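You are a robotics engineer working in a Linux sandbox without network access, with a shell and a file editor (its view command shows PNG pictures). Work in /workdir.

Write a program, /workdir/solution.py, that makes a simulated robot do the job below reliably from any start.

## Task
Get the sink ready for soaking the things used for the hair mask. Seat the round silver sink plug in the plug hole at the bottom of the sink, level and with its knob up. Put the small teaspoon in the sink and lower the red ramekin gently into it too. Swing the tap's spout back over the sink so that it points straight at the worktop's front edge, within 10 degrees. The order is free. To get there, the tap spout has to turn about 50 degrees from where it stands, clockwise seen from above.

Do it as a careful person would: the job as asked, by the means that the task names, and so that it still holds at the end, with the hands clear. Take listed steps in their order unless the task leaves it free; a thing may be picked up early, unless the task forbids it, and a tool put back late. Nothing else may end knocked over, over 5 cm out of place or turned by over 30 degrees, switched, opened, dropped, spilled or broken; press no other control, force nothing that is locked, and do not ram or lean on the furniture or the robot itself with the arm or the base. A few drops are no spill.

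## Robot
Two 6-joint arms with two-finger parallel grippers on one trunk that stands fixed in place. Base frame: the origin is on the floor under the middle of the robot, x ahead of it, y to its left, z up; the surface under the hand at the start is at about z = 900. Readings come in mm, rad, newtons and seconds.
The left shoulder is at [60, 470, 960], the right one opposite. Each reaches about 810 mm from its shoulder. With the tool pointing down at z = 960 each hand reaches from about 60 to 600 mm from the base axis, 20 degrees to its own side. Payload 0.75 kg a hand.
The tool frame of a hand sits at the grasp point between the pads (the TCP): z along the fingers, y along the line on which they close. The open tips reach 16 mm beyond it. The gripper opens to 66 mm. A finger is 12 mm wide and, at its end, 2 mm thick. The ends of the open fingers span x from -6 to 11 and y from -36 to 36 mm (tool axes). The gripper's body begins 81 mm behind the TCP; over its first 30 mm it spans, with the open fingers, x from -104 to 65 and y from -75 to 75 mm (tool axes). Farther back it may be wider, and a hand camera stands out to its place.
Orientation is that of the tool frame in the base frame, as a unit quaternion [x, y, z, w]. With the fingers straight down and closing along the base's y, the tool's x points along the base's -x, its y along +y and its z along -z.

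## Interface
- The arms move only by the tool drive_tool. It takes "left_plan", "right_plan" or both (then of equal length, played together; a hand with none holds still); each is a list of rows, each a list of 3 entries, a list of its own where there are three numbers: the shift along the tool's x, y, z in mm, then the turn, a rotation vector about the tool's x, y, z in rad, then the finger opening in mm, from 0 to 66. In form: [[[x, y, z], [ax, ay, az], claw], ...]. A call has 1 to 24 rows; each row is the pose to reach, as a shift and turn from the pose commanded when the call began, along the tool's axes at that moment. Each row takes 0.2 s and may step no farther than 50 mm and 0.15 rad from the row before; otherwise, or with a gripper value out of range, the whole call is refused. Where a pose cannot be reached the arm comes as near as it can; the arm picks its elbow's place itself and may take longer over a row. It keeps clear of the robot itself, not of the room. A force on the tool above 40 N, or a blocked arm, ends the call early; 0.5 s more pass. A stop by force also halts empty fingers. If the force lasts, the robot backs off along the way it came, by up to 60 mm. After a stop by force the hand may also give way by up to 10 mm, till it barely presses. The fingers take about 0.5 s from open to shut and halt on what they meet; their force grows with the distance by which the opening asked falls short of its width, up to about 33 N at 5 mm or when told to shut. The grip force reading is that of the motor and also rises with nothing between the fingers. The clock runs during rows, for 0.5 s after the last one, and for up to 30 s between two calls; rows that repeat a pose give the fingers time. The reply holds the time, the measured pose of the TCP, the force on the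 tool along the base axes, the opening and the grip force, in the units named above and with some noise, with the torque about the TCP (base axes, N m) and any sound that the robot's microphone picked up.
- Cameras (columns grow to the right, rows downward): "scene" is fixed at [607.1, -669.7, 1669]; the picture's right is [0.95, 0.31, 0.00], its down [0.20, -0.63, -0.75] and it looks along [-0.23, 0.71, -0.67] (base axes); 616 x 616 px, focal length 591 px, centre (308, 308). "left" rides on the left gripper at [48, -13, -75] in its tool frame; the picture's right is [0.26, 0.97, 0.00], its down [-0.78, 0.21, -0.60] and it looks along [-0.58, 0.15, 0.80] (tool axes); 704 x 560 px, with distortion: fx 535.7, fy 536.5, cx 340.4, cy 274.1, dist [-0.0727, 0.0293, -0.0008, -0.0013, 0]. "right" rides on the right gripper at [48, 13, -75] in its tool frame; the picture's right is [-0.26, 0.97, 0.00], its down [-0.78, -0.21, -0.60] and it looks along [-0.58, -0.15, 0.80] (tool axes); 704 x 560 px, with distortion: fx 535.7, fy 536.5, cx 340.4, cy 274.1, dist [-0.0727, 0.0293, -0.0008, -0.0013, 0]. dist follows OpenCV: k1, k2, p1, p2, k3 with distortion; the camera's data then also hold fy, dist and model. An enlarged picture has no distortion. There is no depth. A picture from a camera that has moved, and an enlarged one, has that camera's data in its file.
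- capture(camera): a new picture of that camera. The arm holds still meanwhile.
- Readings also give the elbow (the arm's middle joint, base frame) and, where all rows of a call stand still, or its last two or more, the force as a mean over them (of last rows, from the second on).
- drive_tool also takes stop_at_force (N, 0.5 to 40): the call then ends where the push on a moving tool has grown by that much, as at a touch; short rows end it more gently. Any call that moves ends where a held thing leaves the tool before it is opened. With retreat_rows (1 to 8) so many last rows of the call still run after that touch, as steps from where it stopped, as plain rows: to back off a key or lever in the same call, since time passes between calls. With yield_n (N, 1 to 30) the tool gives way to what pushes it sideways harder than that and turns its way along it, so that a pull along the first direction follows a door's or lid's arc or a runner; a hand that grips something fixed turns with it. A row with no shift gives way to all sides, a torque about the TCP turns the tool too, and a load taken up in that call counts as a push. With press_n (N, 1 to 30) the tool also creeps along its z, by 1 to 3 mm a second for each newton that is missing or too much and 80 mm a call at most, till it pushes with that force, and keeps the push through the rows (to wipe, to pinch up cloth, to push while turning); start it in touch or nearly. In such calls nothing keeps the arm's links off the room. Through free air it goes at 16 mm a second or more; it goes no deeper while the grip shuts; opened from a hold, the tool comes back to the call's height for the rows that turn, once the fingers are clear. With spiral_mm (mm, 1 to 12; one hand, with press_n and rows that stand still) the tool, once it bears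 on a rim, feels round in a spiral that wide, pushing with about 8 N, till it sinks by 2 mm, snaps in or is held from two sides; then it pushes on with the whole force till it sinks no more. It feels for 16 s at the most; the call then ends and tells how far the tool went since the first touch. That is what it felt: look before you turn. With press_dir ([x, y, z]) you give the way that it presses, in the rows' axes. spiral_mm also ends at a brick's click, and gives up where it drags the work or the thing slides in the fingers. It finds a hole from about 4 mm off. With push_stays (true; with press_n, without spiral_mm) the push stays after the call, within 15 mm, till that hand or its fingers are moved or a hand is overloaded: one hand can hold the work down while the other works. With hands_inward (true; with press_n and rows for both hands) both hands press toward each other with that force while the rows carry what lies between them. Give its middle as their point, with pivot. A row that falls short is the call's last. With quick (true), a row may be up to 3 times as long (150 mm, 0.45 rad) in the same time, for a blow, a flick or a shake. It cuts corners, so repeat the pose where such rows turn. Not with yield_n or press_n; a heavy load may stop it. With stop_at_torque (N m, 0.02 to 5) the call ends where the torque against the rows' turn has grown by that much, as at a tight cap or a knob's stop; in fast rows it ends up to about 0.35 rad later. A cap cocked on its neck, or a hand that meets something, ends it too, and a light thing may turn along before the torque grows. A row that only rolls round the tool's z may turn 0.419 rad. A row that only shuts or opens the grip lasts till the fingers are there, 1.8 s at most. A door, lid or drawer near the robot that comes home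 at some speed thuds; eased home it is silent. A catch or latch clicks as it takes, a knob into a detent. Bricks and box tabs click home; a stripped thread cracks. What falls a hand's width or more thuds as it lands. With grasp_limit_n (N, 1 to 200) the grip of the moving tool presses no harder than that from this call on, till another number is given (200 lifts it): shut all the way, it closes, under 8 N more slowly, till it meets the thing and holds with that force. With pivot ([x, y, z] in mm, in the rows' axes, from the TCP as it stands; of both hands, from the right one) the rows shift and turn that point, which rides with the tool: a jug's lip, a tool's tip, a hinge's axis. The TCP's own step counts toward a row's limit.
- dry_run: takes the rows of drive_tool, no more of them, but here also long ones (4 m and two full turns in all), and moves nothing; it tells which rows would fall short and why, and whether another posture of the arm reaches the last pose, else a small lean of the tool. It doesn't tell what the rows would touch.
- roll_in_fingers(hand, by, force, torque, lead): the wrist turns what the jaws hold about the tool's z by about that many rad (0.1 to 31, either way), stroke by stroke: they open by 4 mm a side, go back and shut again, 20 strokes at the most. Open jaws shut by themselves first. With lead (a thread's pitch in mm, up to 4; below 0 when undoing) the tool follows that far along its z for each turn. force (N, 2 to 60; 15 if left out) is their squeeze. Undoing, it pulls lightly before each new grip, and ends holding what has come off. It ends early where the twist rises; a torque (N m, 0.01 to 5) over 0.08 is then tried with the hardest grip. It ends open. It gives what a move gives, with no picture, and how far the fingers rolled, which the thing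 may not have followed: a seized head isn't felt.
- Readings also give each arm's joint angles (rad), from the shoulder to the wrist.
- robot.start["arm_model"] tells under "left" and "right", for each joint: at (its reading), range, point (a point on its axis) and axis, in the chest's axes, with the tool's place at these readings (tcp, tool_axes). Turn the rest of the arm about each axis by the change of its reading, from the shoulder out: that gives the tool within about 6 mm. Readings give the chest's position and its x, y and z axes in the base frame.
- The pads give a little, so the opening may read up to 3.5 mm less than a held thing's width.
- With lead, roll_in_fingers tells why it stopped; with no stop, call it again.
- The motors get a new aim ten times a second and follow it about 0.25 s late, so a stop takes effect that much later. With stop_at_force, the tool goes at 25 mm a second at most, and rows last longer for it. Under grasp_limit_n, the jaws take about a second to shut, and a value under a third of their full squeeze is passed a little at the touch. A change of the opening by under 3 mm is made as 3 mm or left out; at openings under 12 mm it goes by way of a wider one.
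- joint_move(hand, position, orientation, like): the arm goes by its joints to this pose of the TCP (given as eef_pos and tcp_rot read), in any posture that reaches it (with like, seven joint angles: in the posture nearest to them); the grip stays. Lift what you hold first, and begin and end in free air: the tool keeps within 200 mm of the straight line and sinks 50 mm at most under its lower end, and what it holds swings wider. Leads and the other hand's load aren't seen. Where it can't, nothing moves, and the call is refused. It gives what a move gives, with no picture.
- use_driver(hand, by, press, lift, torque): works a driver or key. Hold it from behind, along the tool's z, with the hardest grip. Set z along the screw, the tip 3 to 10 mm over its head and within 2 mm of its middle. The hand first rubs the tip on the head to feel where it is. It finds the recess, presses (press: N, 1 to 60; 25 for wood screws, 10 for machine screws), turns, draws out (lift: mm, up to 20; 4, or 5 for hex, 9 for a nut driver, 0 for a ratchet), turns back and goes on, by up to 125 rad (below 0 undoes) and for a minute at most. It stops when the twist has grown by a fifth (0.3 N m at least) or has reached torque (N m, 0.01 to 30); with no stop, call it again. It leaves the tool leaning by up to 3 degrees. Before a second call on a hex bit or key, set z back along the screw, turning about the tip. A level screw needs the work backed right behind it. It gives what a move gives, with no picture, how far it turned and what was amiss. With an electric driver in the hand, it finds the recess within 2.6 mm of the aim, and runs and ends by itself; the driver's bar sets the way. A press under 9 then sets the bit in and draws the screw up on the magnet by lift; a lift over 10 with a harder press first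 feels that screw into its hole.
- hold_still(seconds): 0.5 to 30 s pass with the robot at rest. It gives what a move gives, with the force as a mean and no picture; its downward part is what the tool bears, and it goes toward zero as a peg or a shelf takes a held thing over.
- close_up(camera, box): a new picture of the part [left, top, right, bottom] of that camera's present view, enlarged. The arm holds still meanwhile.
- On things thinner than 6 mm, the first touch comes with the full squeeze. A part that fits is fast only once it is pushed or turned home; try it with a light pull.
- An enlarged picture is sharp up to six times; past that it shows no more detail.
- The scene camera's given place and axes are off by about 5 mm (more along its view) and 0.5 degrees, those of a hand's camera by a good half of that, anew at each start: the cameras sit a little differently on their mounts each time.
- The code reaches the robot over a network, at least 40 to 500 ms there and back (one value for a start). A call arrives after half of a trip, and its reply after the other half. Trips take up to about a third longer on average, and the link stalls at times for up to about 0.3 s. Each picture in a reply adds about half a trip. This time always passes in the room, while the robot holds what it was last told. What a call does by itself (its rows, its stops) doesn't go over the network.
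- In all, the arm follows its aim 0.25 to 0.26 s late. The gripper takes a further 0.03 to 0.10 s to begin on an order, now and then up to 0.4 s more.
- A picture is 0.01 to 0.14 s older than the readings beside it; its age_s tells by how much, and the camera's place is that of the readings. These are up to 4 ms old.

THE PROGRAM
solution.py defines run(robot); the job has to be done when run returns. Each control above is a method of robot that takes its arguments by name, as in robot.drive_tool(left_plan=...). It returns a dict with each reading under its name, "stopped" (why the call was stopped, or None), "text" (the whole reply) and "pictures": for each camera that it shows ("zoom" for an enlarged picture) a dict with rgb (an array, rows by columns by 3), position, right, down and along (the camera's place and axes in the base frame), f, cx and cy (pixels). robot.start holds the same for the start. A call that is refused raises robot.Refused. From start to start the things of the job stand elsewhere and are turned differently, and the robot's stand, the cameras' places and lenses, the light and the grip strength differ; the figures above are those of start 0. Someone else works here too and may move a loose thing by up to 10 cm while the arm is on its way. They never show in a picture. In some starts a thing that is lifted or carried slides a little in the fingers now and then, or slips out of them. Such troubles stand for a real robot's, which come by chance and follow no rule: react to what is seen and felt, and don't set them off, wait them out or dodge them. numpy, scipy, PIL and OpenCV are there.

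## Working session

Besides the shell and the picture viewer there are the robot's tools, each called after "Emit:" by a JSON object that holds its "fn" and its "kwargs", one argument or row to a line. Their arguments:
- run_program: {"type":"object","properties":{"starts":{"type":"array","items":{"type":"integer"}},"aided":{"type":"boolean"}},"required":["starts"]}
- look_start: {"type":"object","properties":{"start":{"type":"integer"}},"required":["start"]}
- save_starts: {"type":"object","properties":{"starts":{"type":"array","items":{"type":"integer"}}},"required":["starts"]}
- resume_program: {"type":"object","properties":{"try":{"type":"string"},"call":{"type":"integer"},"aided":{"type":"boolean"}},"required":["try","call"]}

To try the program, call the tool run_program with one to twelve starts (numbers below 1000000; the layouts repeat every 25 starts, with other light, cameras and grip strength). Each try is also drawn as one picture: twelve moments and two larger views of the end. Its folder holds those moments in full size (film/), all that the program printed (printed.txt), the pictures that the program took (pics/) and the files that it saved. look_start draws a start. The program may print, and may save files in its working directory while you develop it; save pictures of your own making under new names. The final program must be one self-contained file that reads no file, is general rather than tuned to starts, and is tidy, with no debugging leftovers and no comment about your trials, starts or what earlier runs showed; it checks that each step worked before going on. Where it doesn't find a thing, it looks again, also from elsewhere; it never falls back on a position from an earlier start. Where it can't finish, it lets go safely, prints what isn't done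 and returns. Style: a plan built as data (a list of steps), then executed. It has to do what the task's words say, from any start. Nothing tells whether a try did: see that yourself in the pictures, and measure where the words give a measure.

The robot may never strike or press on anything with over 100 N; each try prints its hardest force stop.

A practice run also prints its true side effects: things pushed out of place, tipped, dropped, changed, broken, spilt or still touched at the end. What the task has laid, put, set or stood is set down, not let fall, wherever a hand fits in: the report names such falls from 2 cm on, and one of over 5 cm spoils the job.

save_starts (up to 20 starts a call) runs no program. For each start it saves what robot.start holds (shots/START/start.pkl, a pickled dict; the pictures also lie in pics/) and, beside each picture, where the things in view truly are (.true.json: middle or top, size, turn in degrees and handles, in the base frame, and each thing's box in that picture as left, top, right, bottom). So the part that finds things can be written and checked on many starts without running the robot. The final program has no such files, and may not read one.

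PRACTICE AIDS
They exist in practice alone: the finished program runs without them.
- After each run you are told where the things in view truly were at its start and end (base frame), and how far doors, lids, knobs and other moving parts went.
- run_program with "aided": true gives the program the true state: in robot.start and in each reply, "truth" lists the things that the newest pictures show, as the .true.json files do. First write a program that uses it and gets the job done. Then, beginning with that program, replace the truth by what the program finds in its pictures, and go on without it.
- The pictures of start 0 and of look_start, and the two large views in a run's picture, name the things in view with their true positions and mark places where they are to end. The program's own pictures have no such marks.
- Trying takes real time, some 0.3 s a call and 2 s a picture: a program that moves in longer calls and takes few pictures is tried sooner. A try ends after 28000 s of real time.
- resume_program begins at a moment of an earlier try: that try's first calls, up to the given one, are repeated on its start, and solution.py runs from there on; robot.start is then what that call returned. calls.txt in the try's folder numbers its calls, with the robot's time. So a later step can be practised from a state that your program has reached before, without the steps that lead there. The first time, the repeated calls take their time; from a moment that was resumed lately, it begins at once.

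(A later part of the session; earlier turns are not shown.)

View /tmp/a.png

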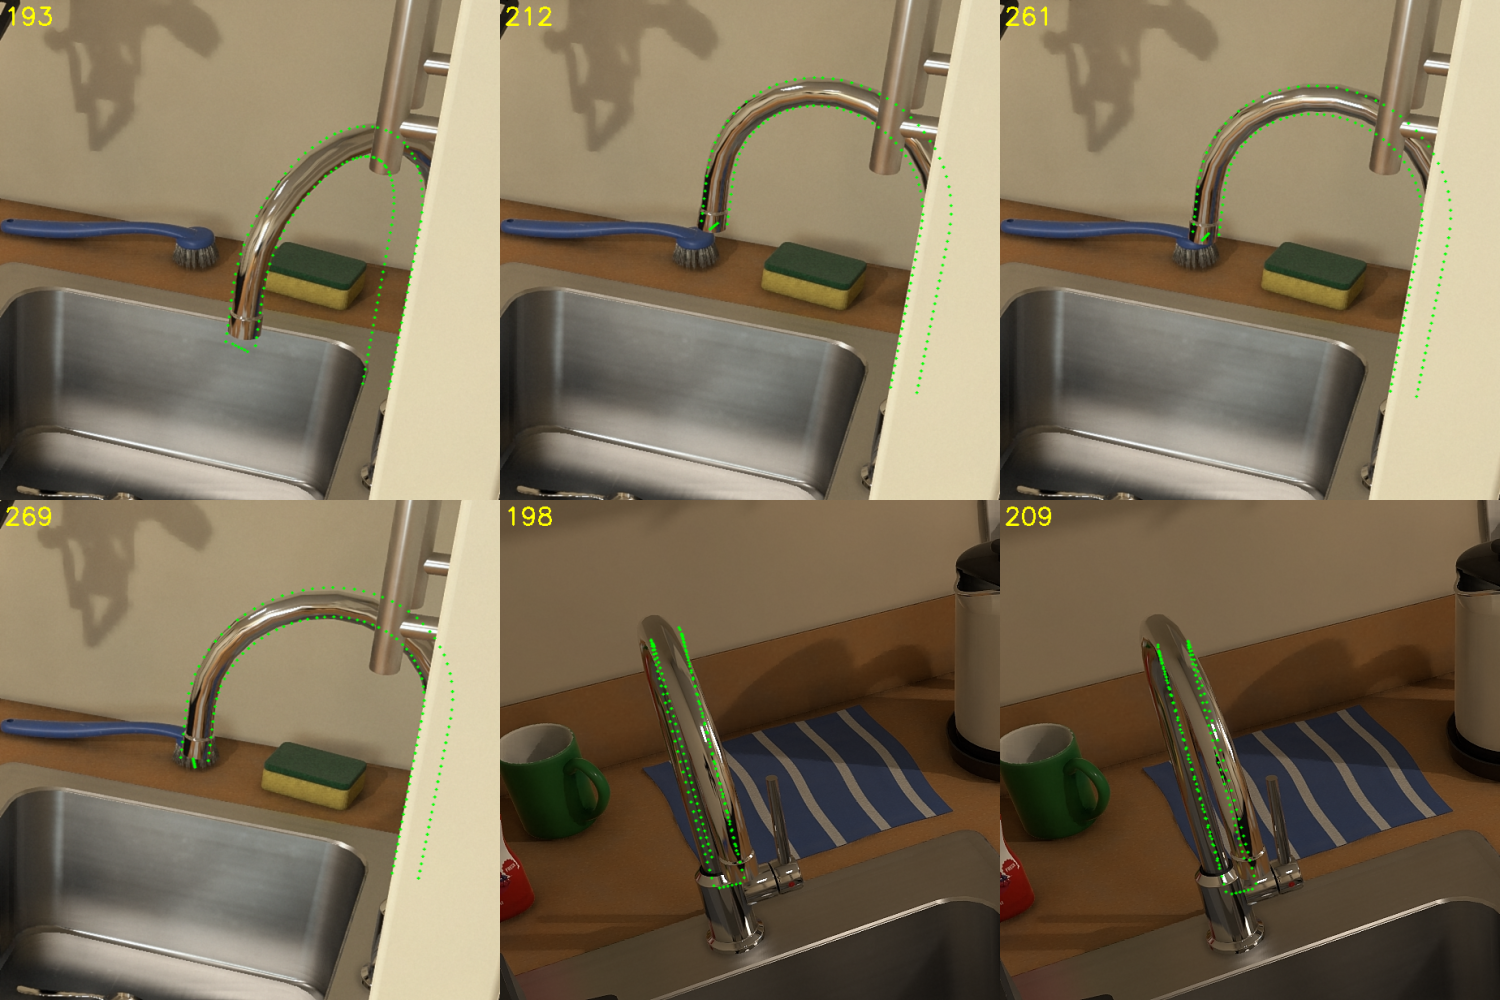

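```bash
cd /workdir && cat dev/main.py
```

```text
"""Get the sink ready for soaking: plug in its hole, teaspoon and red ramekin in the
sink, spout pointing at the worktop's front edge.

Things are found by laying their outlines over the edges in a picture. The hand
cameras measure them relative to the fingers, and touch tells when they are set down.
Lengths are in mm and angles in rad. A pose is [x, y, z, tilt x, tilt y, yaw].
"""
import itertools
from dataclasses import dataclass

import cv2
import numpy as np
from scipy.spatial.transform import Rotation

rad = np.radians
UP = np.array([0.0, 0.0, 1.0])

WORKTOP_Z = 900.0
TRAVEL_Z = WORKTOP_Z + 90       # the empty hand passes over everything on the worktop
OPEN = 66.0
HAND_LENGTH = 200.0             # from the wrist to the TCP
LINK_LENGTH = 303.0             # of the upper arm and of the forearm
WRIST_REACH = 572.0             # from the shoulder, with the elbow still bent
MAX_LEAN = 1.28                 # of the upper arm from upright, short of the shoulder's stop
WRIST_BEND = (0.25, 2.1)         # a straight wrist would flip over

# The sink, measured from its plug hole: x towards the tap, y to the left.
SINK_DEPTH = 170.0
FLANGE = (-255, 250, -265, 265)
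BOWL = (-213, 153, -225, 225)
FLOOR = (-205, 145, -217, 217)
FRONT_EDGE = -350.0
TAP_PIVOT = np.array([205.0, 0.0, 0.0])
SPOUT_RADIUS = 190.0
SPOUT_GRIP_Z = 410.0
SPOUT_TURN = rad(50)            # as the task gives it

PLUG_SEATED = 3.5               # a plug farther than this from the hole's middle is set again
PLUG_ACCEPTED = 6.0
SPOUT_STRAIGHT = rad(5)
SCALES = (0.92, 0.96, 1, 1.04, 1.08)    # a round thing may be this much nearer or farther than thought

# The gripper in its tool frame: the edges of the fingertips (x, z) and the hull of its body.
NEAR_FINGER = [(19.7, -14.4), (8.8, 16.5), (0.1, 16.5), (-1.7, 0.5)]
FAR_FINGER = [(-4.7, 2.4), (-1.0, 17.0), (8.4, 16.5), (14.6, -4.0)]
FINGER_PARTS = [
    [(-2, 0, 18), (10, 0, 18), (10, 4, 18), (-2, 4, 18),
     (33, 0, -45), (-14, 0, -45), (-14, 26, -45), (30, 20, -45)],
    [(33, 1, -45), (29, 1, -40), (29, 30, -40), (10, 30, -40), (10, 1, -40)],
]
HULL = np.array([(x, s * y, z) for s in (-1, 1) for x, y, z in [
    (4, 37, 16), (-15, 55, -50), (30, 55, -50), (-20, 75, -81), (35, 75, -81), (67, 25, -80),
    (-104, 22, -95), (-120, 22, -130), (-85, 22, -148), (-30, 30, -200), (30, 30, -200)]], float)


class Setback(Exception):
    """A move or a check failed; the step may be tried again."""


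class Slipped(Setback):
    """The held thing left the fingers."""


# ---------------------------------------------------------------- geometry

def about_z(angle):
    return Rotation.from_rotvec(angle * UP).as_matrix()


def pointing(yaw, tilt=0.0):
    """The tool's axes: fingers down, then raised by tilt towards the heading yaw."""
    return about_z(yaw) @ Rotation.from_rotvec([0, -tilt, 0]).as_matrix() @ np.diag([-1.0, 1.0, -1.0])


def wrap(angle):
    return (angle + np.pi) % (2 * np.pi) - np.pi


def bearing(vector):
    return np.arctan2(vector[1], vector[0])


def apart(a, b):
    """The distance seen from above."""
    return float(np.hypot(a[0] - b[0], a[1] - b[1]))


def level_pose(point, yaw=0.0):
    return np.r_[point, 0.0, 0.0, yaw]


def at_height(point, z):
    return np.array([point[0], point[1], z])


def outline(points, count, closed=False, girth=0.0):
    """Rows of point, tangent and sideways offset, spaced evenly along a polyline."""
    points = np.array(points, float)
    if closed:
        points = np.vstack([points, points[:1]])
    along = np.r_[0, np.cumsum(np.linalg.norm(np.diff(points, axis=0), axis=1))]

    def at(s):
        return np.stack([np.interp(s, along, column) for column in points.T], 1)

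    s = (np.arange(count) + 0.5) / count * along[-1]
    tangent = at(s + 1) - at(s - 1)
    tangent /= np.linalg.norm(tangent, axis=1, keepdims=True)
    return np.c_[at(s), tangent, np.full(count, girth)]


def ring(radius, z, count):
    a = np.linspace(0, 2 * np.pi, 120, endpoint=False)
    return outline(np.c_[radius * np.cos(a), radius * np.sin(a), np.full(len(a), z)], count, True)


def frame(box, z, count):
    x0, x1, y0, y1 = box
    return outline([(x0, y0, z), (x1, y0, z), (x1, y1, z), (x0, y1, z)], count, True)


SINK_OUTLINE = np.vstack([frame(FLANGE, SINK_DEPTH + 2, 100), frame(BOWL, SINK_DEPTH + 2, 80)])
DRAIN_RIM = ring(45.5, 0.5, 70)
DRAIN_OUTLINE = np.vstack([DRAIN_RIM, ring(31, 0, 50), ring(20.5, 1.5, 40)])
SPOON_SIDE = np.array([(-70, 1.5, 2.5), (-67, 4.2, 2.5), (-42, 4.3, 3.5), (-12, 3, 7.5), (10, 2, 11),
                       (23, 2.3, 10), (27, 5, 10), (33, 11.5, 9.5), (45, 14.7, 9), (59, 11.5, 9),
                       (66.5, 6.8, 10.5), (70, 2.3, 11)])
SPOON_OUTLINE = outline(np.vstack([SPOON_SIDE, SPOON_SIDE[::-1] * [1, -1, 1]]), 110, True)
SPOUT_AXIS = np.array([(0, 0, 280)]
                      + [(95 - 95 * np.cos(a), 0, 435 + 95 * np.sin(a)) for a in np.linspace(0, np.pi, 25)]
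                      + [(SPOUT_RADIUS, 0, 385)])
SPOUT_OUTLINE = np.vstack([outline(SPOUT_AXIS, 70, girth=girth) for girth in (-11.5, 11.5)]
                          + [outline([(SPOUT_RADIUS, -9, 385), (SPOUT_RADIUS, 9, 385)], 6)])


@dataclass(frozen=True, eq=False)
class Thing:
    name: str
    outline: np.ndarray     # what is matched in a picture, from the middle of its foot
    contour: np.ndarray     # its most marked, nearly flat part, for the wide search
    footprint: tuple        # circles (x, radius) that cover it
    height: float
    grip_point: tuple       # where the thing's foot lies from the fingertips, for a level left hand
    grip_width: tuple       # the openings that tell a good hold
    grip_gap: float         # the opening just before the grip
    hover: float            # how far before the grip the hand takes its close look
    press: float = 0.0      # how far the hand pushes on once it has set it down
    leeway: float = 2.5     # how far the fingers may be off to the side there
    tilts: tuple = (0, 7, 14, 20)   # of the tool when taking it, in degrees, the best first
    spot: tuple = (0, 0)    # its place in the sink, if that is free
    is_round: bool = True
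    is_red: bool = False


PLUG = Thing("plug", np.vstack([ring(34, 3.5, 70), ring(27.5, 6, 30), ring(9.5, 23.5, 30)]),
             ring(34, 3.5, 60), ((0, 34),), 27, (0, 0, -13), (15, 24), OPEN, 32, press=7, tilts=(20, 26))
SPOON = Thing("teaspoon", SPOON_OUTLINE, SPOON_OUTLINE[::2], ((-60, 12), (-25, 12), (15, 12), (50, 22)),
              14, (2, 0, 0), (2.5, 12), 24, 32, spot=(-75, 125), is_round=False)
RAMEKIN = Thing("red ramekin", ring(42.5, 45, 80), ring(42.5, 45, 60), ((0, 45),), 46, (0, -42, -21),
                (2.5, 12), 44, 42, leeway=7, spot=(-90, -115), is_red=True)


# ---------------------------------------------------------------- pictures

def sample(image, uv):
    uv = uv.astype(np.float32)
    return cv2.remap(image, uv[..., 0], uv[..., 1], cv2.INTER_LINEAR)


def edge_map(rgb):
    """Thin edges as vectors at twice their normal's angle, so that their polarity drops out."""
    image = cv2.GaussianBlur(np.log(rgb.astype(np.float32) + 25), (0, 0), 1.0)
    gx, gy = cv2.Sobel(image, -1, 1, 0) / 8, cv2.Sobel(image, -1, 0, 1) / 8
    a, b = (gx * gx - gy * gy).sum(2), 2 * (gx * gy).sum(2)
    energy, angle = np.hypot(a, b), 0.5 * np.arctan2(b, a)
    grid = np.dstack(np.meshgrid(np.arange(rgb.shape[1]), np.arange(rgb.shape[0])))
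    step = np.dstack([np.cos(angle), np.sin(angle)])
    crest = (energy >= sample(energy, grid + step)) & (energy >= sample(energy, grid - step))
    weight = crest / (energy + 8 * np.median(energy) + 1e-4)
    return np.dstack([a * weight, b * weight]).astype(np.float32)


def edge_field(edges, clear, blur):
    """Edges widened by blur, with the mask of what can be seen as a third layer."""
    field = cv2.GaussianBlur(edges * clear[..., None], (0, 0), blur) * (2.5 * blur)
    field *= (clear / np.maximum(np.hypot(field[..., 0], field[..., 1]), 1))[..., None]
    return np.dstack([field, clear]).astype(np.float32)


class View:
    """A picture with its camera."""

    def __init__(self, picture):
        self.rgb = np.ascontiguousarray(picture["rgb"])
        self.eye = np.array(picture["position"], float)
        axes = np.array([picture["right"], picture["down"], picture["along"]], float).T
        self.axes = Rotation.from_matrix(axes).as_matrix()
        self.focal = np.array([picture["f"], picture.get("fy") or picture["f"]], float)
        self.centre = np.array([picture["cx"], picture["cy"]], float) - 0.5
        self.dist = np.zeros(5) if picture.get("dist") is None else np.array(picture["dist"], float)
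        self.clear = np.ones(self.rgb.shape[:2], np.float32)
        self.edges, self.fields = None, {}

    def project(self, points):
        q = (points - self.eye) @ self.axes
        x, y = (np.clip(q[..., k] / np.maximum(q[..., 2], 1.0), -2, 2) for k in (0, 1))
        k1, k2, p1, p2, k3 = self.dist
        r2 = x * x + y * y
        gain = 1 + r2 * (k1 + r2 * (k2 + r2 * k3))
        u = x * gain + 2 * p1 * x * y + p2 * (r2 + 2 * x * x)
        v = y * gain + 2 * p2 * x * y + p1 * (r2 + 2 * y * y)
        return np.stack([u, v], -1) * self.focal + self.centre

    def hide(self, points):
        """Leave out the part of the picture that these points span."""
        cv2.fillConvexPoly(self.clear, cv2.convexHull(self.project(points).astype(np.int32)), 0)
        self.fields = {}

    def trace(self, shape, poses):
        """The pixels and normals of an outline, for each pose."""
        turn = Rotation.from_rotvec(poses[:, 3:] * [1, 1, 0]) * Rotation.from_rotvec(poses[:, 3:] * UP)
        turn = turn.as_matrix().transpose(0, 2, 1)
        points = shape[:, :3] @ turn + poses[:, None, :3]
        uv = self.project(points)
        normal = (self.project(points + shape[:, 3:6] @ turn) - uv)[..., ::-1] * [1, -1]
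        normal /= np.linalg.norm(normal, axis=2, keepdims=True) + 1e-9
        depth = np.maximum((points - self.eye) @ self.axes[:, 2], 1)
        return uv + normal * (shape[:, 6] * self.focal[0] / depth)[..., None], normal

    def match(self, shape, poses, blur, least=0.45):
        """How well the edges bear out each pose, up to 1; least is the share that should show."""
        if self.edges is None:
            self.edges = edge_map(self.rgb)
        if blur not in self.fields:
            self.fields[blur] = edge_field(self.edges, self.clear, blur)
        uv, n = self.trace(shape, poses)
        f = sample(self.fields[blur], uv)
        hit = f[..., 0] * (n[..., 0] ** 2 - n[..., 1] ** 2) + f[..., 1] * 2 * n[..., 0] * n[..., 1]
        return hit.mean(1) / np.maximum(f[..., 2].mean(1), least)

    def fit(self, shape, pose, spread, least=0.45):
        """The best pose nearby and its match; spread is (across, along the sight line, tilt, yaw)."""
        rng = np.random.default_rng(0)
        basis = np.eye(6)
        basis[:3, :3] = np.linalg.svd((pose[:3] + shape[:, 2].mean() * UP - self.eye)[None])[2][[1, 2, 0]]
        spread = np.array(spread, float)[[0, 0, 1, 2, 2, 3]] + 1e-6
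        mean, cov = np.zeros(6), np.diag(spread ** 2)
        for blur in (5, 5, 3, 3, 3, 2, 2, 2, 1.2, 1.2, 1.2, 1.2):
            tries = mean + rng.standard_normal((300, 6)) @ np.linalg.cholesky(cov).T
            value = self.match(shape, pose + tries @ basis, blur, least)
            best = tries[np.argsort(0.004 * ((tries / spread) ** 2).sum(1) - value)[:30]]
            cov = 0.35 * cov + 0.65 * (best - mean).T @ (best - mean) / len(best)
            mean = best.mean(0)
        pose = pose + mean @ basis
        return pose, float(self.match(shape, pose[None], 2, least)[0])

    def search(self, shape, middle, half, yaws, scales, count, step=1.25, least=0.6):
        """The likeliest level poses of a flat outline within half (x, y) of middle."""
        height = shape[:, 2].mean()
        rim = int((np.hypot(shape[:, 0], shape[:, 1]).max() * max(scales) + 3) / step) + 1
        xs, ys = (middle[k] + step * np.arange(-int(half[k] / step) - rim, int(half[k] / step) + rim + 1)
                  for k in (0, 1))
        plane = np.dstack(np.meshgrid(xs, ys) + (np.full((len(ys), len(xs)), middle[2] + height),))
        uv = self.project(plane)
        clear = cv2.erode((sample(self.clear, uv) > 0.99).astype(np.float32), np.ones((5, 5)))
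        shrink = step * self.focal[0] / np.linalg.norm(middle - self.eye)
        above = sample(cv2.GaussianBlur(self.rgb, (0, 0), max(shrink / 3, 0.3)), uv)
        layers = cv2.split(edge_field(edge_map(above), clear, 1.5))
        rows, columns = len(ys) - 2 * rim, len(xs) - 2 * rim
        best, choice = np.full((rows, columns), -1.0), np.ones((rows, columns, 2))
        for yaw, scale in itertools.product(yaws, scales):
            turn = about_z(yaw)[:2, :2].T
            cells = np.round(shape[:, :2] @ turn * scale / step).astype(int) + rim
            hit, seen = np.zeros((2, rows, columns), np.float32)
            for (i, j), angle in zip(cells, 2 * bearing((shape[:, 3:5] @ turn).T)):
                a, b, shown = (layer[j:j + rows, i:i + columns] for layer in layers)
                hit -= a * np.float32(np.cos(angle)) + b * np.float32(np.sin(angle))
                seen += shown
            value = hit / np.maximum(seen, least * len(shape))
            choice[value > best] = yaw, scale
            best = np.maximum(best, value)
        poses = []
        for _ in range(count):
            j, i = np.unravel_index(best.argmax(), best.shape)
            yaw, scale = choice[j, i]
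            point = self.eye + (plane[j + rim, i + rim] - self.eye) / scale
            poses.append(level_pose(point - height * UP, yaw))
            cv2.circle(best, (int(i), int(j)), 8, -1, -1)
        return poses

    def redness(self, pose):
        """The share of a ramekin's outer wall, as it would stand at pose, that shows red."""
        wall = np.vstack([ring(r, z, 40) for r, z in ((44, 44), (44, 36), (43, 24), (42, 12))])
        colour = sample(self.rgb, self.trace(wall, pose[None])[0])[0].astype(float)
        return float(np.mean(colour[:, 0] > 2.3 * colour[:, 1] + 5))

    def find(self, thing, middle, half, yaws=None, by_colour=True):
        """The best pose of a thing within half (x, y) of middle, and its match."""
        if thing.is_round:
            guesses = self.search(thing.contour, middle, half, (0,), SCALES, 3)
            spread = (1.5, 4, 0.03, 0)
        else:
            yaws = rad(np.arange(0, 360, 4)) if yaws is None else yaws
            guesses = self.search(thing.contour, middle, half, yaws, (1,), 3, least=0.5)
            spread = (2, 2, 0.03, 0.03)
        fits = [self.fit(thing.outline, guess, spread) for guess in guesses]
        return max(((pose, 0.0 if by_colour and thing.is_red and self.redness(pose) < 0.1 else value)
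                    for pose, value in fits), key=lambda found: found[1])


# ---------------------------------------------------------------- one arm
< truncated lines 313-708 >
...)
        if choice is None:
            raise Setback(f"the {thing.name} is out of reach")
        yaw, tilt = choice
        print("grasp", hand.side, np.degrees([yaw - hand.heading(pose[:3]), tilt]).round())
        place, axes = self.grip_place(hand, thing, pose, yaw, tilt)
        hand.travel(place - thing.hover * axes[:, 2], axes)
        for half in (30, 15, 15):
            before, pose = pose, self.remeasure(hand, thing, half)
            if not thing.is_round:
                yaw += wrap(pose[5] - before[5])
            place, axes = self.grip_place(hand, thing, pose, yaw, tilt)
            hover = place - thing.hover * axes[:, 2]
            if np.linalg.norm(np.cross(hover - hand.at, axes[:, 2])) < thing.leeway and abs(wrap(pose[5] - before[5])) < 0.05:
                break
            hand.move(hand.aim[0] + hover - hand.at, axes, step=15)
            hand.settle(hover, height=5)
        if thing.grip_gap != hand.gap:
            hand.set_gap(thing.grip_gap)
        if thing is SPOON:
            hand.nudge(place + 12 * UP - hand.at)
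            hand.settle(place + 12 * UP, height=5)
            hand.feel_down(place[2])
        else:
            hand.nudge(place - 8 * axes[:, 2] - hand.at)
            place, axes = self.grip_place(hand, thing, self.remeasure(hand, thing, 10), yaw, tilt)
            hand.settle(place, height=2)
        hand.grip(thing.grip_width)
        hand.holding = True
        pose = self.seen[thing]
        print("gripped", hand.opening, (hand.at - place).round(1))
        return Hold(thing, yaw, tilt, pose[5] - yaw)

    def carry_height(self, thing, start, end):
        """How high the thing's foot is carried to pass over what lies along the way."""
        way = np.linspace(start, end, 20)
        span = max(abs(x) + radius for x, radius in thing.footprint)
        near = [other.height for other, pose in self.seen.items() if other is not thing
                and not self.sink.holds(pose) and min(apart(p, pose) for p in way) < span + 70]
        return WORKTOP_Z + max([16] + near) + 16

    def carry(self, hand, hold, target, yaw):
        """Lift the held thing, take it across and lower it till it hangs just over the target."""
        thing, pose = hold.thing, self.seen[hold.thing]
        goal = level_pose(target, yaw + hold.twist)
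        place, axes = self.grip_place(hand, thing, goal, yaw, hold.tilt)
        over_foot = place[2] - target[2]
        if self.sink.holds(pose):
            hand.rise(place[2] + 30)
            hand.move(at_height(place, hand.aim[0][2]), axes, step=20)
        else:
            hand.rise(self.carry_height(thing, pose[:3], target) + over_foot)
            self.check_hold(hand, thing)
            hand.move(hand.within_reach(at_height(place, hand.aim[0][2]), axes), axes, step=26)
            self.seen[thing] = goal
            hand.move(place + 30 * UP, step=22)
        self.check_hold(hand, thing)
        self.seen[thing] = goal
        return place

    @staticmethod
    def check_hold(hand, thing):
        """The teaspoon may turn on edge, and then is too thin for the opening to tell."""
        if thing is not SPOON and hand.opening < thing.grip_width[0] / 2:
            hand.holding = False
            raise Slipped("it slipped out of the fingers")

    @staticmethod
    def set_down(hand, thing, place):
        """Lower the held thing till it stands, let go and draw the fingers out."""
        hand.settle(at_height(place, hand.at[2]), height=6)
        hand.nudge((place[2] + 14 - hand.at[2]) * UP, step=6)
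        hand.settle(at_height(place, hand.at[2]), across=2, height=6)
        hand.feel_down(place[2], thing.press)
        print("set down", (hand.at - place).round(1), hand.opening)
        hand.set_gap(thing.grip_gap)
        hand.nudge(25 * UP, step=8)
        hand.nudge(-thing.hover * hand.axes[:, 2])
        hand.set_gap(OPEN)

    def free_spot(self, hold):
        """A place on the sink's floor, and a heading, with room for the thing and the gripper."""
        thing, hand = hold.thing, self.left
        taken = [(self.sink.hole, 46)] + [
            (pose[:3] + x * about_z(pose[5])[:, 0], radius) for other, pose in self.seen.items()
            if other is not thing and self.sink.holds(pose) for x, radius in other.footprint]
        options = []
        for x, y, yaw in itertools.product(range(-135, 61, 15), range(-160, 161, 15), rad([-40, -25, -10, 5, 20])):
            goal = level_pose(self.sink.point(x, y), yaw + hold.twist)
            place, axes = self.grip_place(hand, thing, goal, yaw, hold.tilt)
            if hand.reaches(place + 70 * UP, axes):
                room = self.sink.clearance(place, axes)
                for along, radius in thing.footprint:
                    middle = goal[:3] + along * about_z(goal[5])[:, 0]
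                    room = min([room, self.sink.inside(middle, FLOOR) - radius]
                               + [apart(middle, other) - radius - size for other, size in taken])
                options.append((apart((x, y), thing.spot) + 20 * abs(yaw) - 10 * min(room, 35), room, goal[:3], yaw))
        _, room, target, yaw = min(options, key=lambda option: option[0])
        print("spot", self.sink.local(target).round(), np.degrees(yaw), round(room))
        if room < 5:
            raise Setback(f"there is no room for the {thing.name} in the sink")
        return target, yaw

    def hand_across(self, thing):
        """The right hand sets the thing down beside the sink, where the left can take it."""
        hold = self.pick(self.right, thing)
        target = at_height(self.sink.point(FRONT_EDGE + 65, FLANGE[2] - 58), WORKTOP_Z)
        yaw = self.right.heading(target) - rad(30)
        while not self.right.reaches(*self.grip_place(
                self.right, thing, level_pose(target + 55 * UP, yaw + hold.twist), yaw, hold.tilt)):
            target = target - 10 * about_z(self.sink.yaw)[:, 1]
        self.set_down(self.right, thing, self.carry(self.right, hold, target, yaw))

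    def fetch(self, thing):
        """Find the thing and get it into the left hand's reach."""
        self.locate(thing)
        if self.hand_for(thing, self.seen[thing]) is self.right:
            self.make_room(self.right)
            self.hand_across(thing)
            self.locate(thing)
        self.make_room(self.left)

    # -- the steps

    def plug_offset(self):
        """Where the plug, level and knob up, lies from the hole's middle; None if it is not there."""
        hole = self.sink.hole
        view = self.look_at(self.left, hole, 160)
        guesses = view.search(PLUG.contour, hole, (25, 25), (0,), (0.97, 1, 1.03), 3)
        guesses += [level_pose(hole + [x, y, 0]) for x in (-3, 3, 9) for y in (-4, 4)]
        pose, value = max((view.fit(PLUG.outline, guess, (2.5, 3, 0.03, 0)) for guess in guesses),
                          key=lambda found: found[1])
        shifts = np.array([(x, y, 0) for x in np.arange(-25, 25.1, 0.5) for y in np.arange(-25, 25.1, 0.5)])
        in_plane = Rotation.from_rotvec(pose[3:] * [1, 1, 0]).apply(shifts)
        rim = view.match(DRAIN_RIM, pose - np.c_[in_plane, 0 * shifts], 1.2)
        print(f"seat plug {pose.round(2)} {value:.2f} rim {shifts[rim.argmax()]} {rim.max():.2f}")
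        if value < 0.55 or rim.max() < 0.5:
            return None
        self.seen[PLUG] = pose
        return shifts[rim.argmax()]

    def seat_plug(self):
        hand, offset = self.left, None
        self.fetch(PLUG)
        for tolerance in (PLUG_SEATED, PLUG_SEATED, PLUG_ACCEPTED):
            hold = self.pick(hand, PLUG)
            target = self.sink.hole if offset is None else self.seen[PLUG][:3] - offset
            place = self.carry(hand, hold, target, hand.heading(target))
            nominal = hand.at + target - place
            held, value = hand.look().fit(PLUG.outline, level_pose(nominal), (2.5, 2.5, 0.05, 0), least=0.35)
            print(f"held {(held - level_pose(nominal)).round(2)} {value:.2f} target {target.round(1)}")
            if value > 0.45:
                place = place - (held[:3] - nominal)
            self.set_down(hand, PLUG, place)
            offset = self.plug_offset()
            if offset is None:
                raise Setback("the plug is not in its hole")
            if np.linalg.norm(offset) <= tolerance:
                return
        raise Setback(f"the plug lies {np.linalg.norm(offset):.0f} mm off its hole")

    def check_plug(self):
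        offset = self.plug_offset()
        if offset is None or np.linalg.norm(offset) > PLUG_ACCEPTED:
            self.seat_plug()

    def put_in_sink(self, thing):
        self.fetch(thing)
        if not self.sink.holds(self.seen[thing]):
            hold = self.pick(self.left, thing)
            self.set_down(self.left, thing, self.carry(self.left, hold, *self.free_spot(hold)))
            if not self.confirm(thing, 40):
                raise Setback(f"the {thing.name} does not show in the sink")

    def spout_views(self):
        """The tap in the scene camera, from the side; then from the left hand, from in front."""
        self.make_room(None)
        yield self.scene_close_up(self.scene(), self.sink.spout(SPOUT_TURN / 2, np.array([95.0, 0, 410])), 420)
        axes = pointing(self.sink.yaw, rad(55))
        self.left.travel(self.left.viewpoint(self.sink.point(110, -90, SPOUT_GRIP_Z), 340, axes), axes)
        yield self.left.look()

    def measure_spout(self):
        """How far the spout stands anticlockwise from straight."""
        pivot = self.sink.point(*TAP_PIVOT)
        for view in filter(None, self.spout_views()):
            across = np.linalg.svd((pivot + SPOUT_GRIP_Z * UP - view.eye)[None])[2][1:]
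            poses = np.array([level_pose(pivot + [u, v] @ across, self.sink.yaw + np.pi + rad(angle))
                              for u in range(-42, 43, 6) for v in range(-42, 43, 6) for angle in range(-30, 71, 2)])
            values = view.match(SPOUT_OUTLINE, poses, 5, least=0.6)
            pose, value = max((view.fit(SPOUT_OUTLINE, poses[k], (3, 4, 0.01, 0.03), least=0.6)
                               for k in np.argsort(-values)[:12:3]), key=lambda found: found[1])
            angle = wrap(pose[5] - np.pi - self.sink.yaw - bearing(pose[:3] - view.eye) + bearing(pivot - view.eye))
            print(f"spout {np.degrees(angle):.1f} {(pose - level_pose(pivot)).round(2)} {value:.2f}")
            if value > 0.45:
                return angle
        raise Setback("the spout was not found")

    def turn_spout(self, angle):
        """Grip the spout above its nozzle and lead it along its arc till it is straight."""
        hand, grip = self.left, np.array([SPOUT_RADIUS, 0.0, SPOUT_GRIP_Z])
        point = self.sink.spout(angle, grip)
        before = point - 90 * about_z(hand.heading(point))[:, 0]
        hand.travel(before, hand.facing(before))
        hand.move(point, hand.facing(point), step=14)
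        hand.settle(point, across=4, height=10)
        hand.grip((12, 30))
        slack = hand.at - point
        print("spout grip", hand.opening, slack.round(1))
        aim = angle
        for _ in range(20):
            if abs(angle) < rad(1):
                break
            aim -= np.clip(angle, -rad(6), rad(6))
            point = self.sink.spout(aim, grip) + slack
            hand.move(point, hand.facing(point), step=8)
            angle = bearing(TAP_PIVOT - self.sink.local(hand.at - slack))
            print("swing", np.degrees([aim, angle]).round(1), hand.opening, (hand.at - point).round(1), hand.force)
            outward = about_z(self.sink.yaw + np.pi + aim)[:, 0]
            slack += 0.8 * ((hand.at - point) @ outward) * outward      # give way to the spout's own arc
        hand.move(hand.at, hand.axes)
        hand.set_gap(OPEN)
        after = hand.at - 70 * about_z(hand.heading(hand.at))[:, 0]
        hand.move(after, hand.facing(after), step=20)

    def swing_spout(self):
        for _ in range(3):
            angle = self.measure_spout()
            if abs(angle) <= SPOUT_STRAIGHT:
                return
            self.turn_spout(angle)
        raise Setback("the spout is still not straight")

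    def let_go(self):
        """After a setback: set down what is held, open the fingers and draw them clear."""
        for hand in (self.left, self.right):
            try:
                if hand.holding:
                    over_sink = self.sink.inside(hand.at, BOWL) > 0
                    support = self.sink.hole[2] if over_sink else WORKTOP_Z
                    hand.nudge(min(0, support + 70 - hand.at[2]) * UP)
                    hand.feel_down(support + 17)
            except Setback as setback:
                print(f"While setting down: {setback}")
            if hand.gap != OPEN:
                hand.set_gap(max(hand.gap, hand.opening + 20) if hand.gap > 40 else min(OPEN, hand.opening + 20))
            if np.linalg.norm(hand.at - hand.home[0]) > 30:
                hand.move(hand.within_reach(hand.aim[0] - 50 * hand.axes[:, 2], hand.aim[1]), step=15)
                hand.set_gap(OPEN)


@dataclass
class Hold:
    thing: Thing
    yaw: float
    tilt: float
    twist: float


def at_level(pose, view, z):
    """The pose slid along the line of sight to a known height."""
    return level_pose(view.eye + (pose[:3] - view.eye) * (z - view.eye[2]) / (pose[2] - view.eye[2]), pose[5])


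@dataclass(frozen=True)
class Step:
    goal: str
    action: callable
    arguments: tuple = ()
    tries: int = 6
    needed: bool = False    # nothing after it can be done without it


PLAN = [
    Step("find the sink and its plug hole", Job.find_sink, tries=2, needed=True),
    Step("clear the scene camera's view", Job.make_room, (None,)),
    Step("look over the worktop", Job.survey, ([PLUG, SPOON, RAMEKIN],)),
    Step("seat the plug in the plug hole", Job.seat_plug),
    Step("put the teaspoon in the sink", Job.put_in_sink, (SPOON,)),
    Step("lower the red ramekin into the sink", Job.put_in_sink, (RAMEKIN,)),
    Step("see that the plug is still seated", Job.check_plug, tries=2),
    Step("swing the spout straight", Job.swing_spout, tries=3),
    Step("take the hands clear", Job.make_room, (None,)),
]


def attempt(job, step):
    for _ in range(step.tries):
        try:
            step.action(job, *step.arguments)
            return True
        except (Setback, job.robot.Refused) as setback:
            print(f"Setback while trying to {step.goal}: {setback}")
        try:
            job.let_go()
        except (Setback, job.robot.Refused) as setback:
            print(f"Setback while letting go: {setback}")
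    return False


def run(robot):
    job, undone = Job(robot), []
    for number, step in enumerate(PLAN):
        if attempt(job, step):
            print(f"Done: {step.goal}")
        elif step.needed:
            undone += PLAN[number:]
            break
        else:
            undone.append(step)
    for step in undone:
        print(f"Not done: {step.goal}")
```

```bash
cd /workdir && cat dev/mk.sh dev/hook.py dev/sm.sh dev/ov.py dev/lg.py && ls runs
```

```text
#!/bin/sh
cd /workdir && cat dev/main.py dev/hook.py > solution.py && python3 -c "import ast;ast.parse(open('solution.py').read())" && echo ok


import builtins, pickle, time, traceback
np.set_printoptions(suppress=True, linewidth=200)
_LOG = []
def print(*a, **k):
    with open('out.txt', 'a') as f: builtins.print(f'[{len(_LOG)}]', *a, file=f, **k)
class _Proxy:
    def __init__(s, r): s._r = r; s.start = r.start; s.Refused = r.Refused
    def __getattr__(s, n):
        def f(**k):
            r = getattr(s._r, n)(**k)
            _LOG.append((n, k, dict(r)))
            return r
        return f
_run = run
def run(robot):
    t = time.process_time()
    try: _run(_Proxy(robot))
    except Exception: print(traceback.format_exc()); raise
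    finally:
        print('cpu', round(time.process_time() - t))
        pickle.dump((robot.start, _LOG), open('log.pkl', 'wb'))
#!/bin/sh
for d in /workdir/runs/$1_*; do echo "== $d"; grep -h "Setback\|Not done\|While\|Error\|seat plug\|spout [0-9-]\|set down\|gripped\|cpu\|scan" $d/out.txt | sed 's/Setback while trying to/SB/; s/seat plug \[.*\] \(0\.[0-9]* rim\)/seat \1/; s/\(spout [0-9.-]*\) \[.*\]/\1/' | cut -c1-130 | tr '\n' ';'; echo; done
import sys; sys.path.insert(0,'/workdir/dev')
from lg import *
import main as M
from main import *
def view_at(start, log, idx, side='left'):
    """Rebuild the calibrated view of call idx (1-based)."""
    class Rb: pass
    rb = Rb(); rb.start = start
    h = Hand(rb, side); v = None
    for i, (n, k, r) in enumerate(log[:idx]):
        if side + '_eef_pos' in r: h.read(r)
        if n == 'capture' and k['camera'] == side and (h.looks < 6 or i == idx - 1):
            rb.capture = lambda camera, r=r: r
            v = h.look()
    return v, h
def draw(im, view, shape, pose, col=(0, 255, 0), s=1):
    uv, n = view.trace(shape, np.array(pose, float)[None])
    for u in uv[0]: cv2.circle(im, (int((u[0] + .5) * s * 8), int((u[1] + .5) * s * 8)), 10, col, -1, cv2.LINE_AA, 3)
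    return im
"""usage: lg.py RUN from to  -> table of calls;  lg.py RUN pics COLS W idx..."""
import sys, pickle, glob, numpy as np, cv2
from scipy.spatial.transform import Rotation as R
np.set_printoptions(suppress=True, linewidth=220)
def load(run):
    d = glob.glob(f'/workdir/runs/{run}*')[0] if not run.startswith('/') else run
    return pickle.load(open(d + '/log.pkl', 'rb'))
def mont(ims, cols, w, out='/tmp/a.png'):
    ims = [cv2.resize(i, (w, int(w * 560 / 704)), interpolation=cv2.INTER_AREA) for i in ims]
    while len(ims) % cols: ims.append(ims[0] * 0)
    m = np.vstack([np.hstack(ims[i:i + cols]) for i in range(0, len(ims), cols)])
    cv2.imwrite(out, m[..., ::-1])
if __name__ == '__main__':
    start, log = load(sys.argv[1])
    if sys.argv[2] == 'pics':
        ims = []
        for i in sys.argv[5:]:
            im = np.ascontiguousarray(list(log[int(i) - 1][2]['pictures'].values())[0]['rgb']).copy()
            cv2.putText(im, i, (5, 30), 0, 1, (255, 255, 0), 2); ims.append(im)
        mont(ims, int(sys.argv[3]), int(sys.argv[4]))
    else:
        for i in range(int(sys.argv[2]), min(int(sys.argv[3]), len(log)) + 1):
            n, k, r = log[i - 1]
            if 'left_eef_pos' not in r: print(i, n, k if n != 'dry_run' else ''); continue
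            s = 'right' if 'right_plan' in k or k.get('hand') == 'right' else 'left'
            p = k.get(s + '_plan', [[[0, 0, 0], [0, 0, 0], -1]])
            A = R.from_quat(r[s + '_tcp_rot']).as_matrix()
            tilt = np.degrees(np.arccos(-A[2, 2])); yaw = np.degrees(np.arctan2(A[1, 1], A[0, 1])) - 90
            print(i, s[0], len(p), 'd', (A @ p[-1][0]).round(1), 'g', round(p[-1][2]), '| at', np.round(r[s + '_eef_pos'], 1), f'y{yaw:.0f} t{tilt:.0f}', 'F', np.round(r[s + '_wrist_force']).astype(int), 'op', r[s + '_opening'],
                  *(['J', np.round(r[s + '_joint angles'], 2), np.round(r[s+'_elbow'])] if len(sys.argv) > 4 else []), (r['stopped'] or '')[:70])
003_start0
004_start5
005_start0
006_start13
006_start18
006_start19
006_start3
007_start3
008_start19
008_start3
009_start3
010_start3
011_start3
012_start0
012_start18
012_start28
013_start18
014_start1
014_start2
014_start4
014_start5
014_start6
014_start7
```

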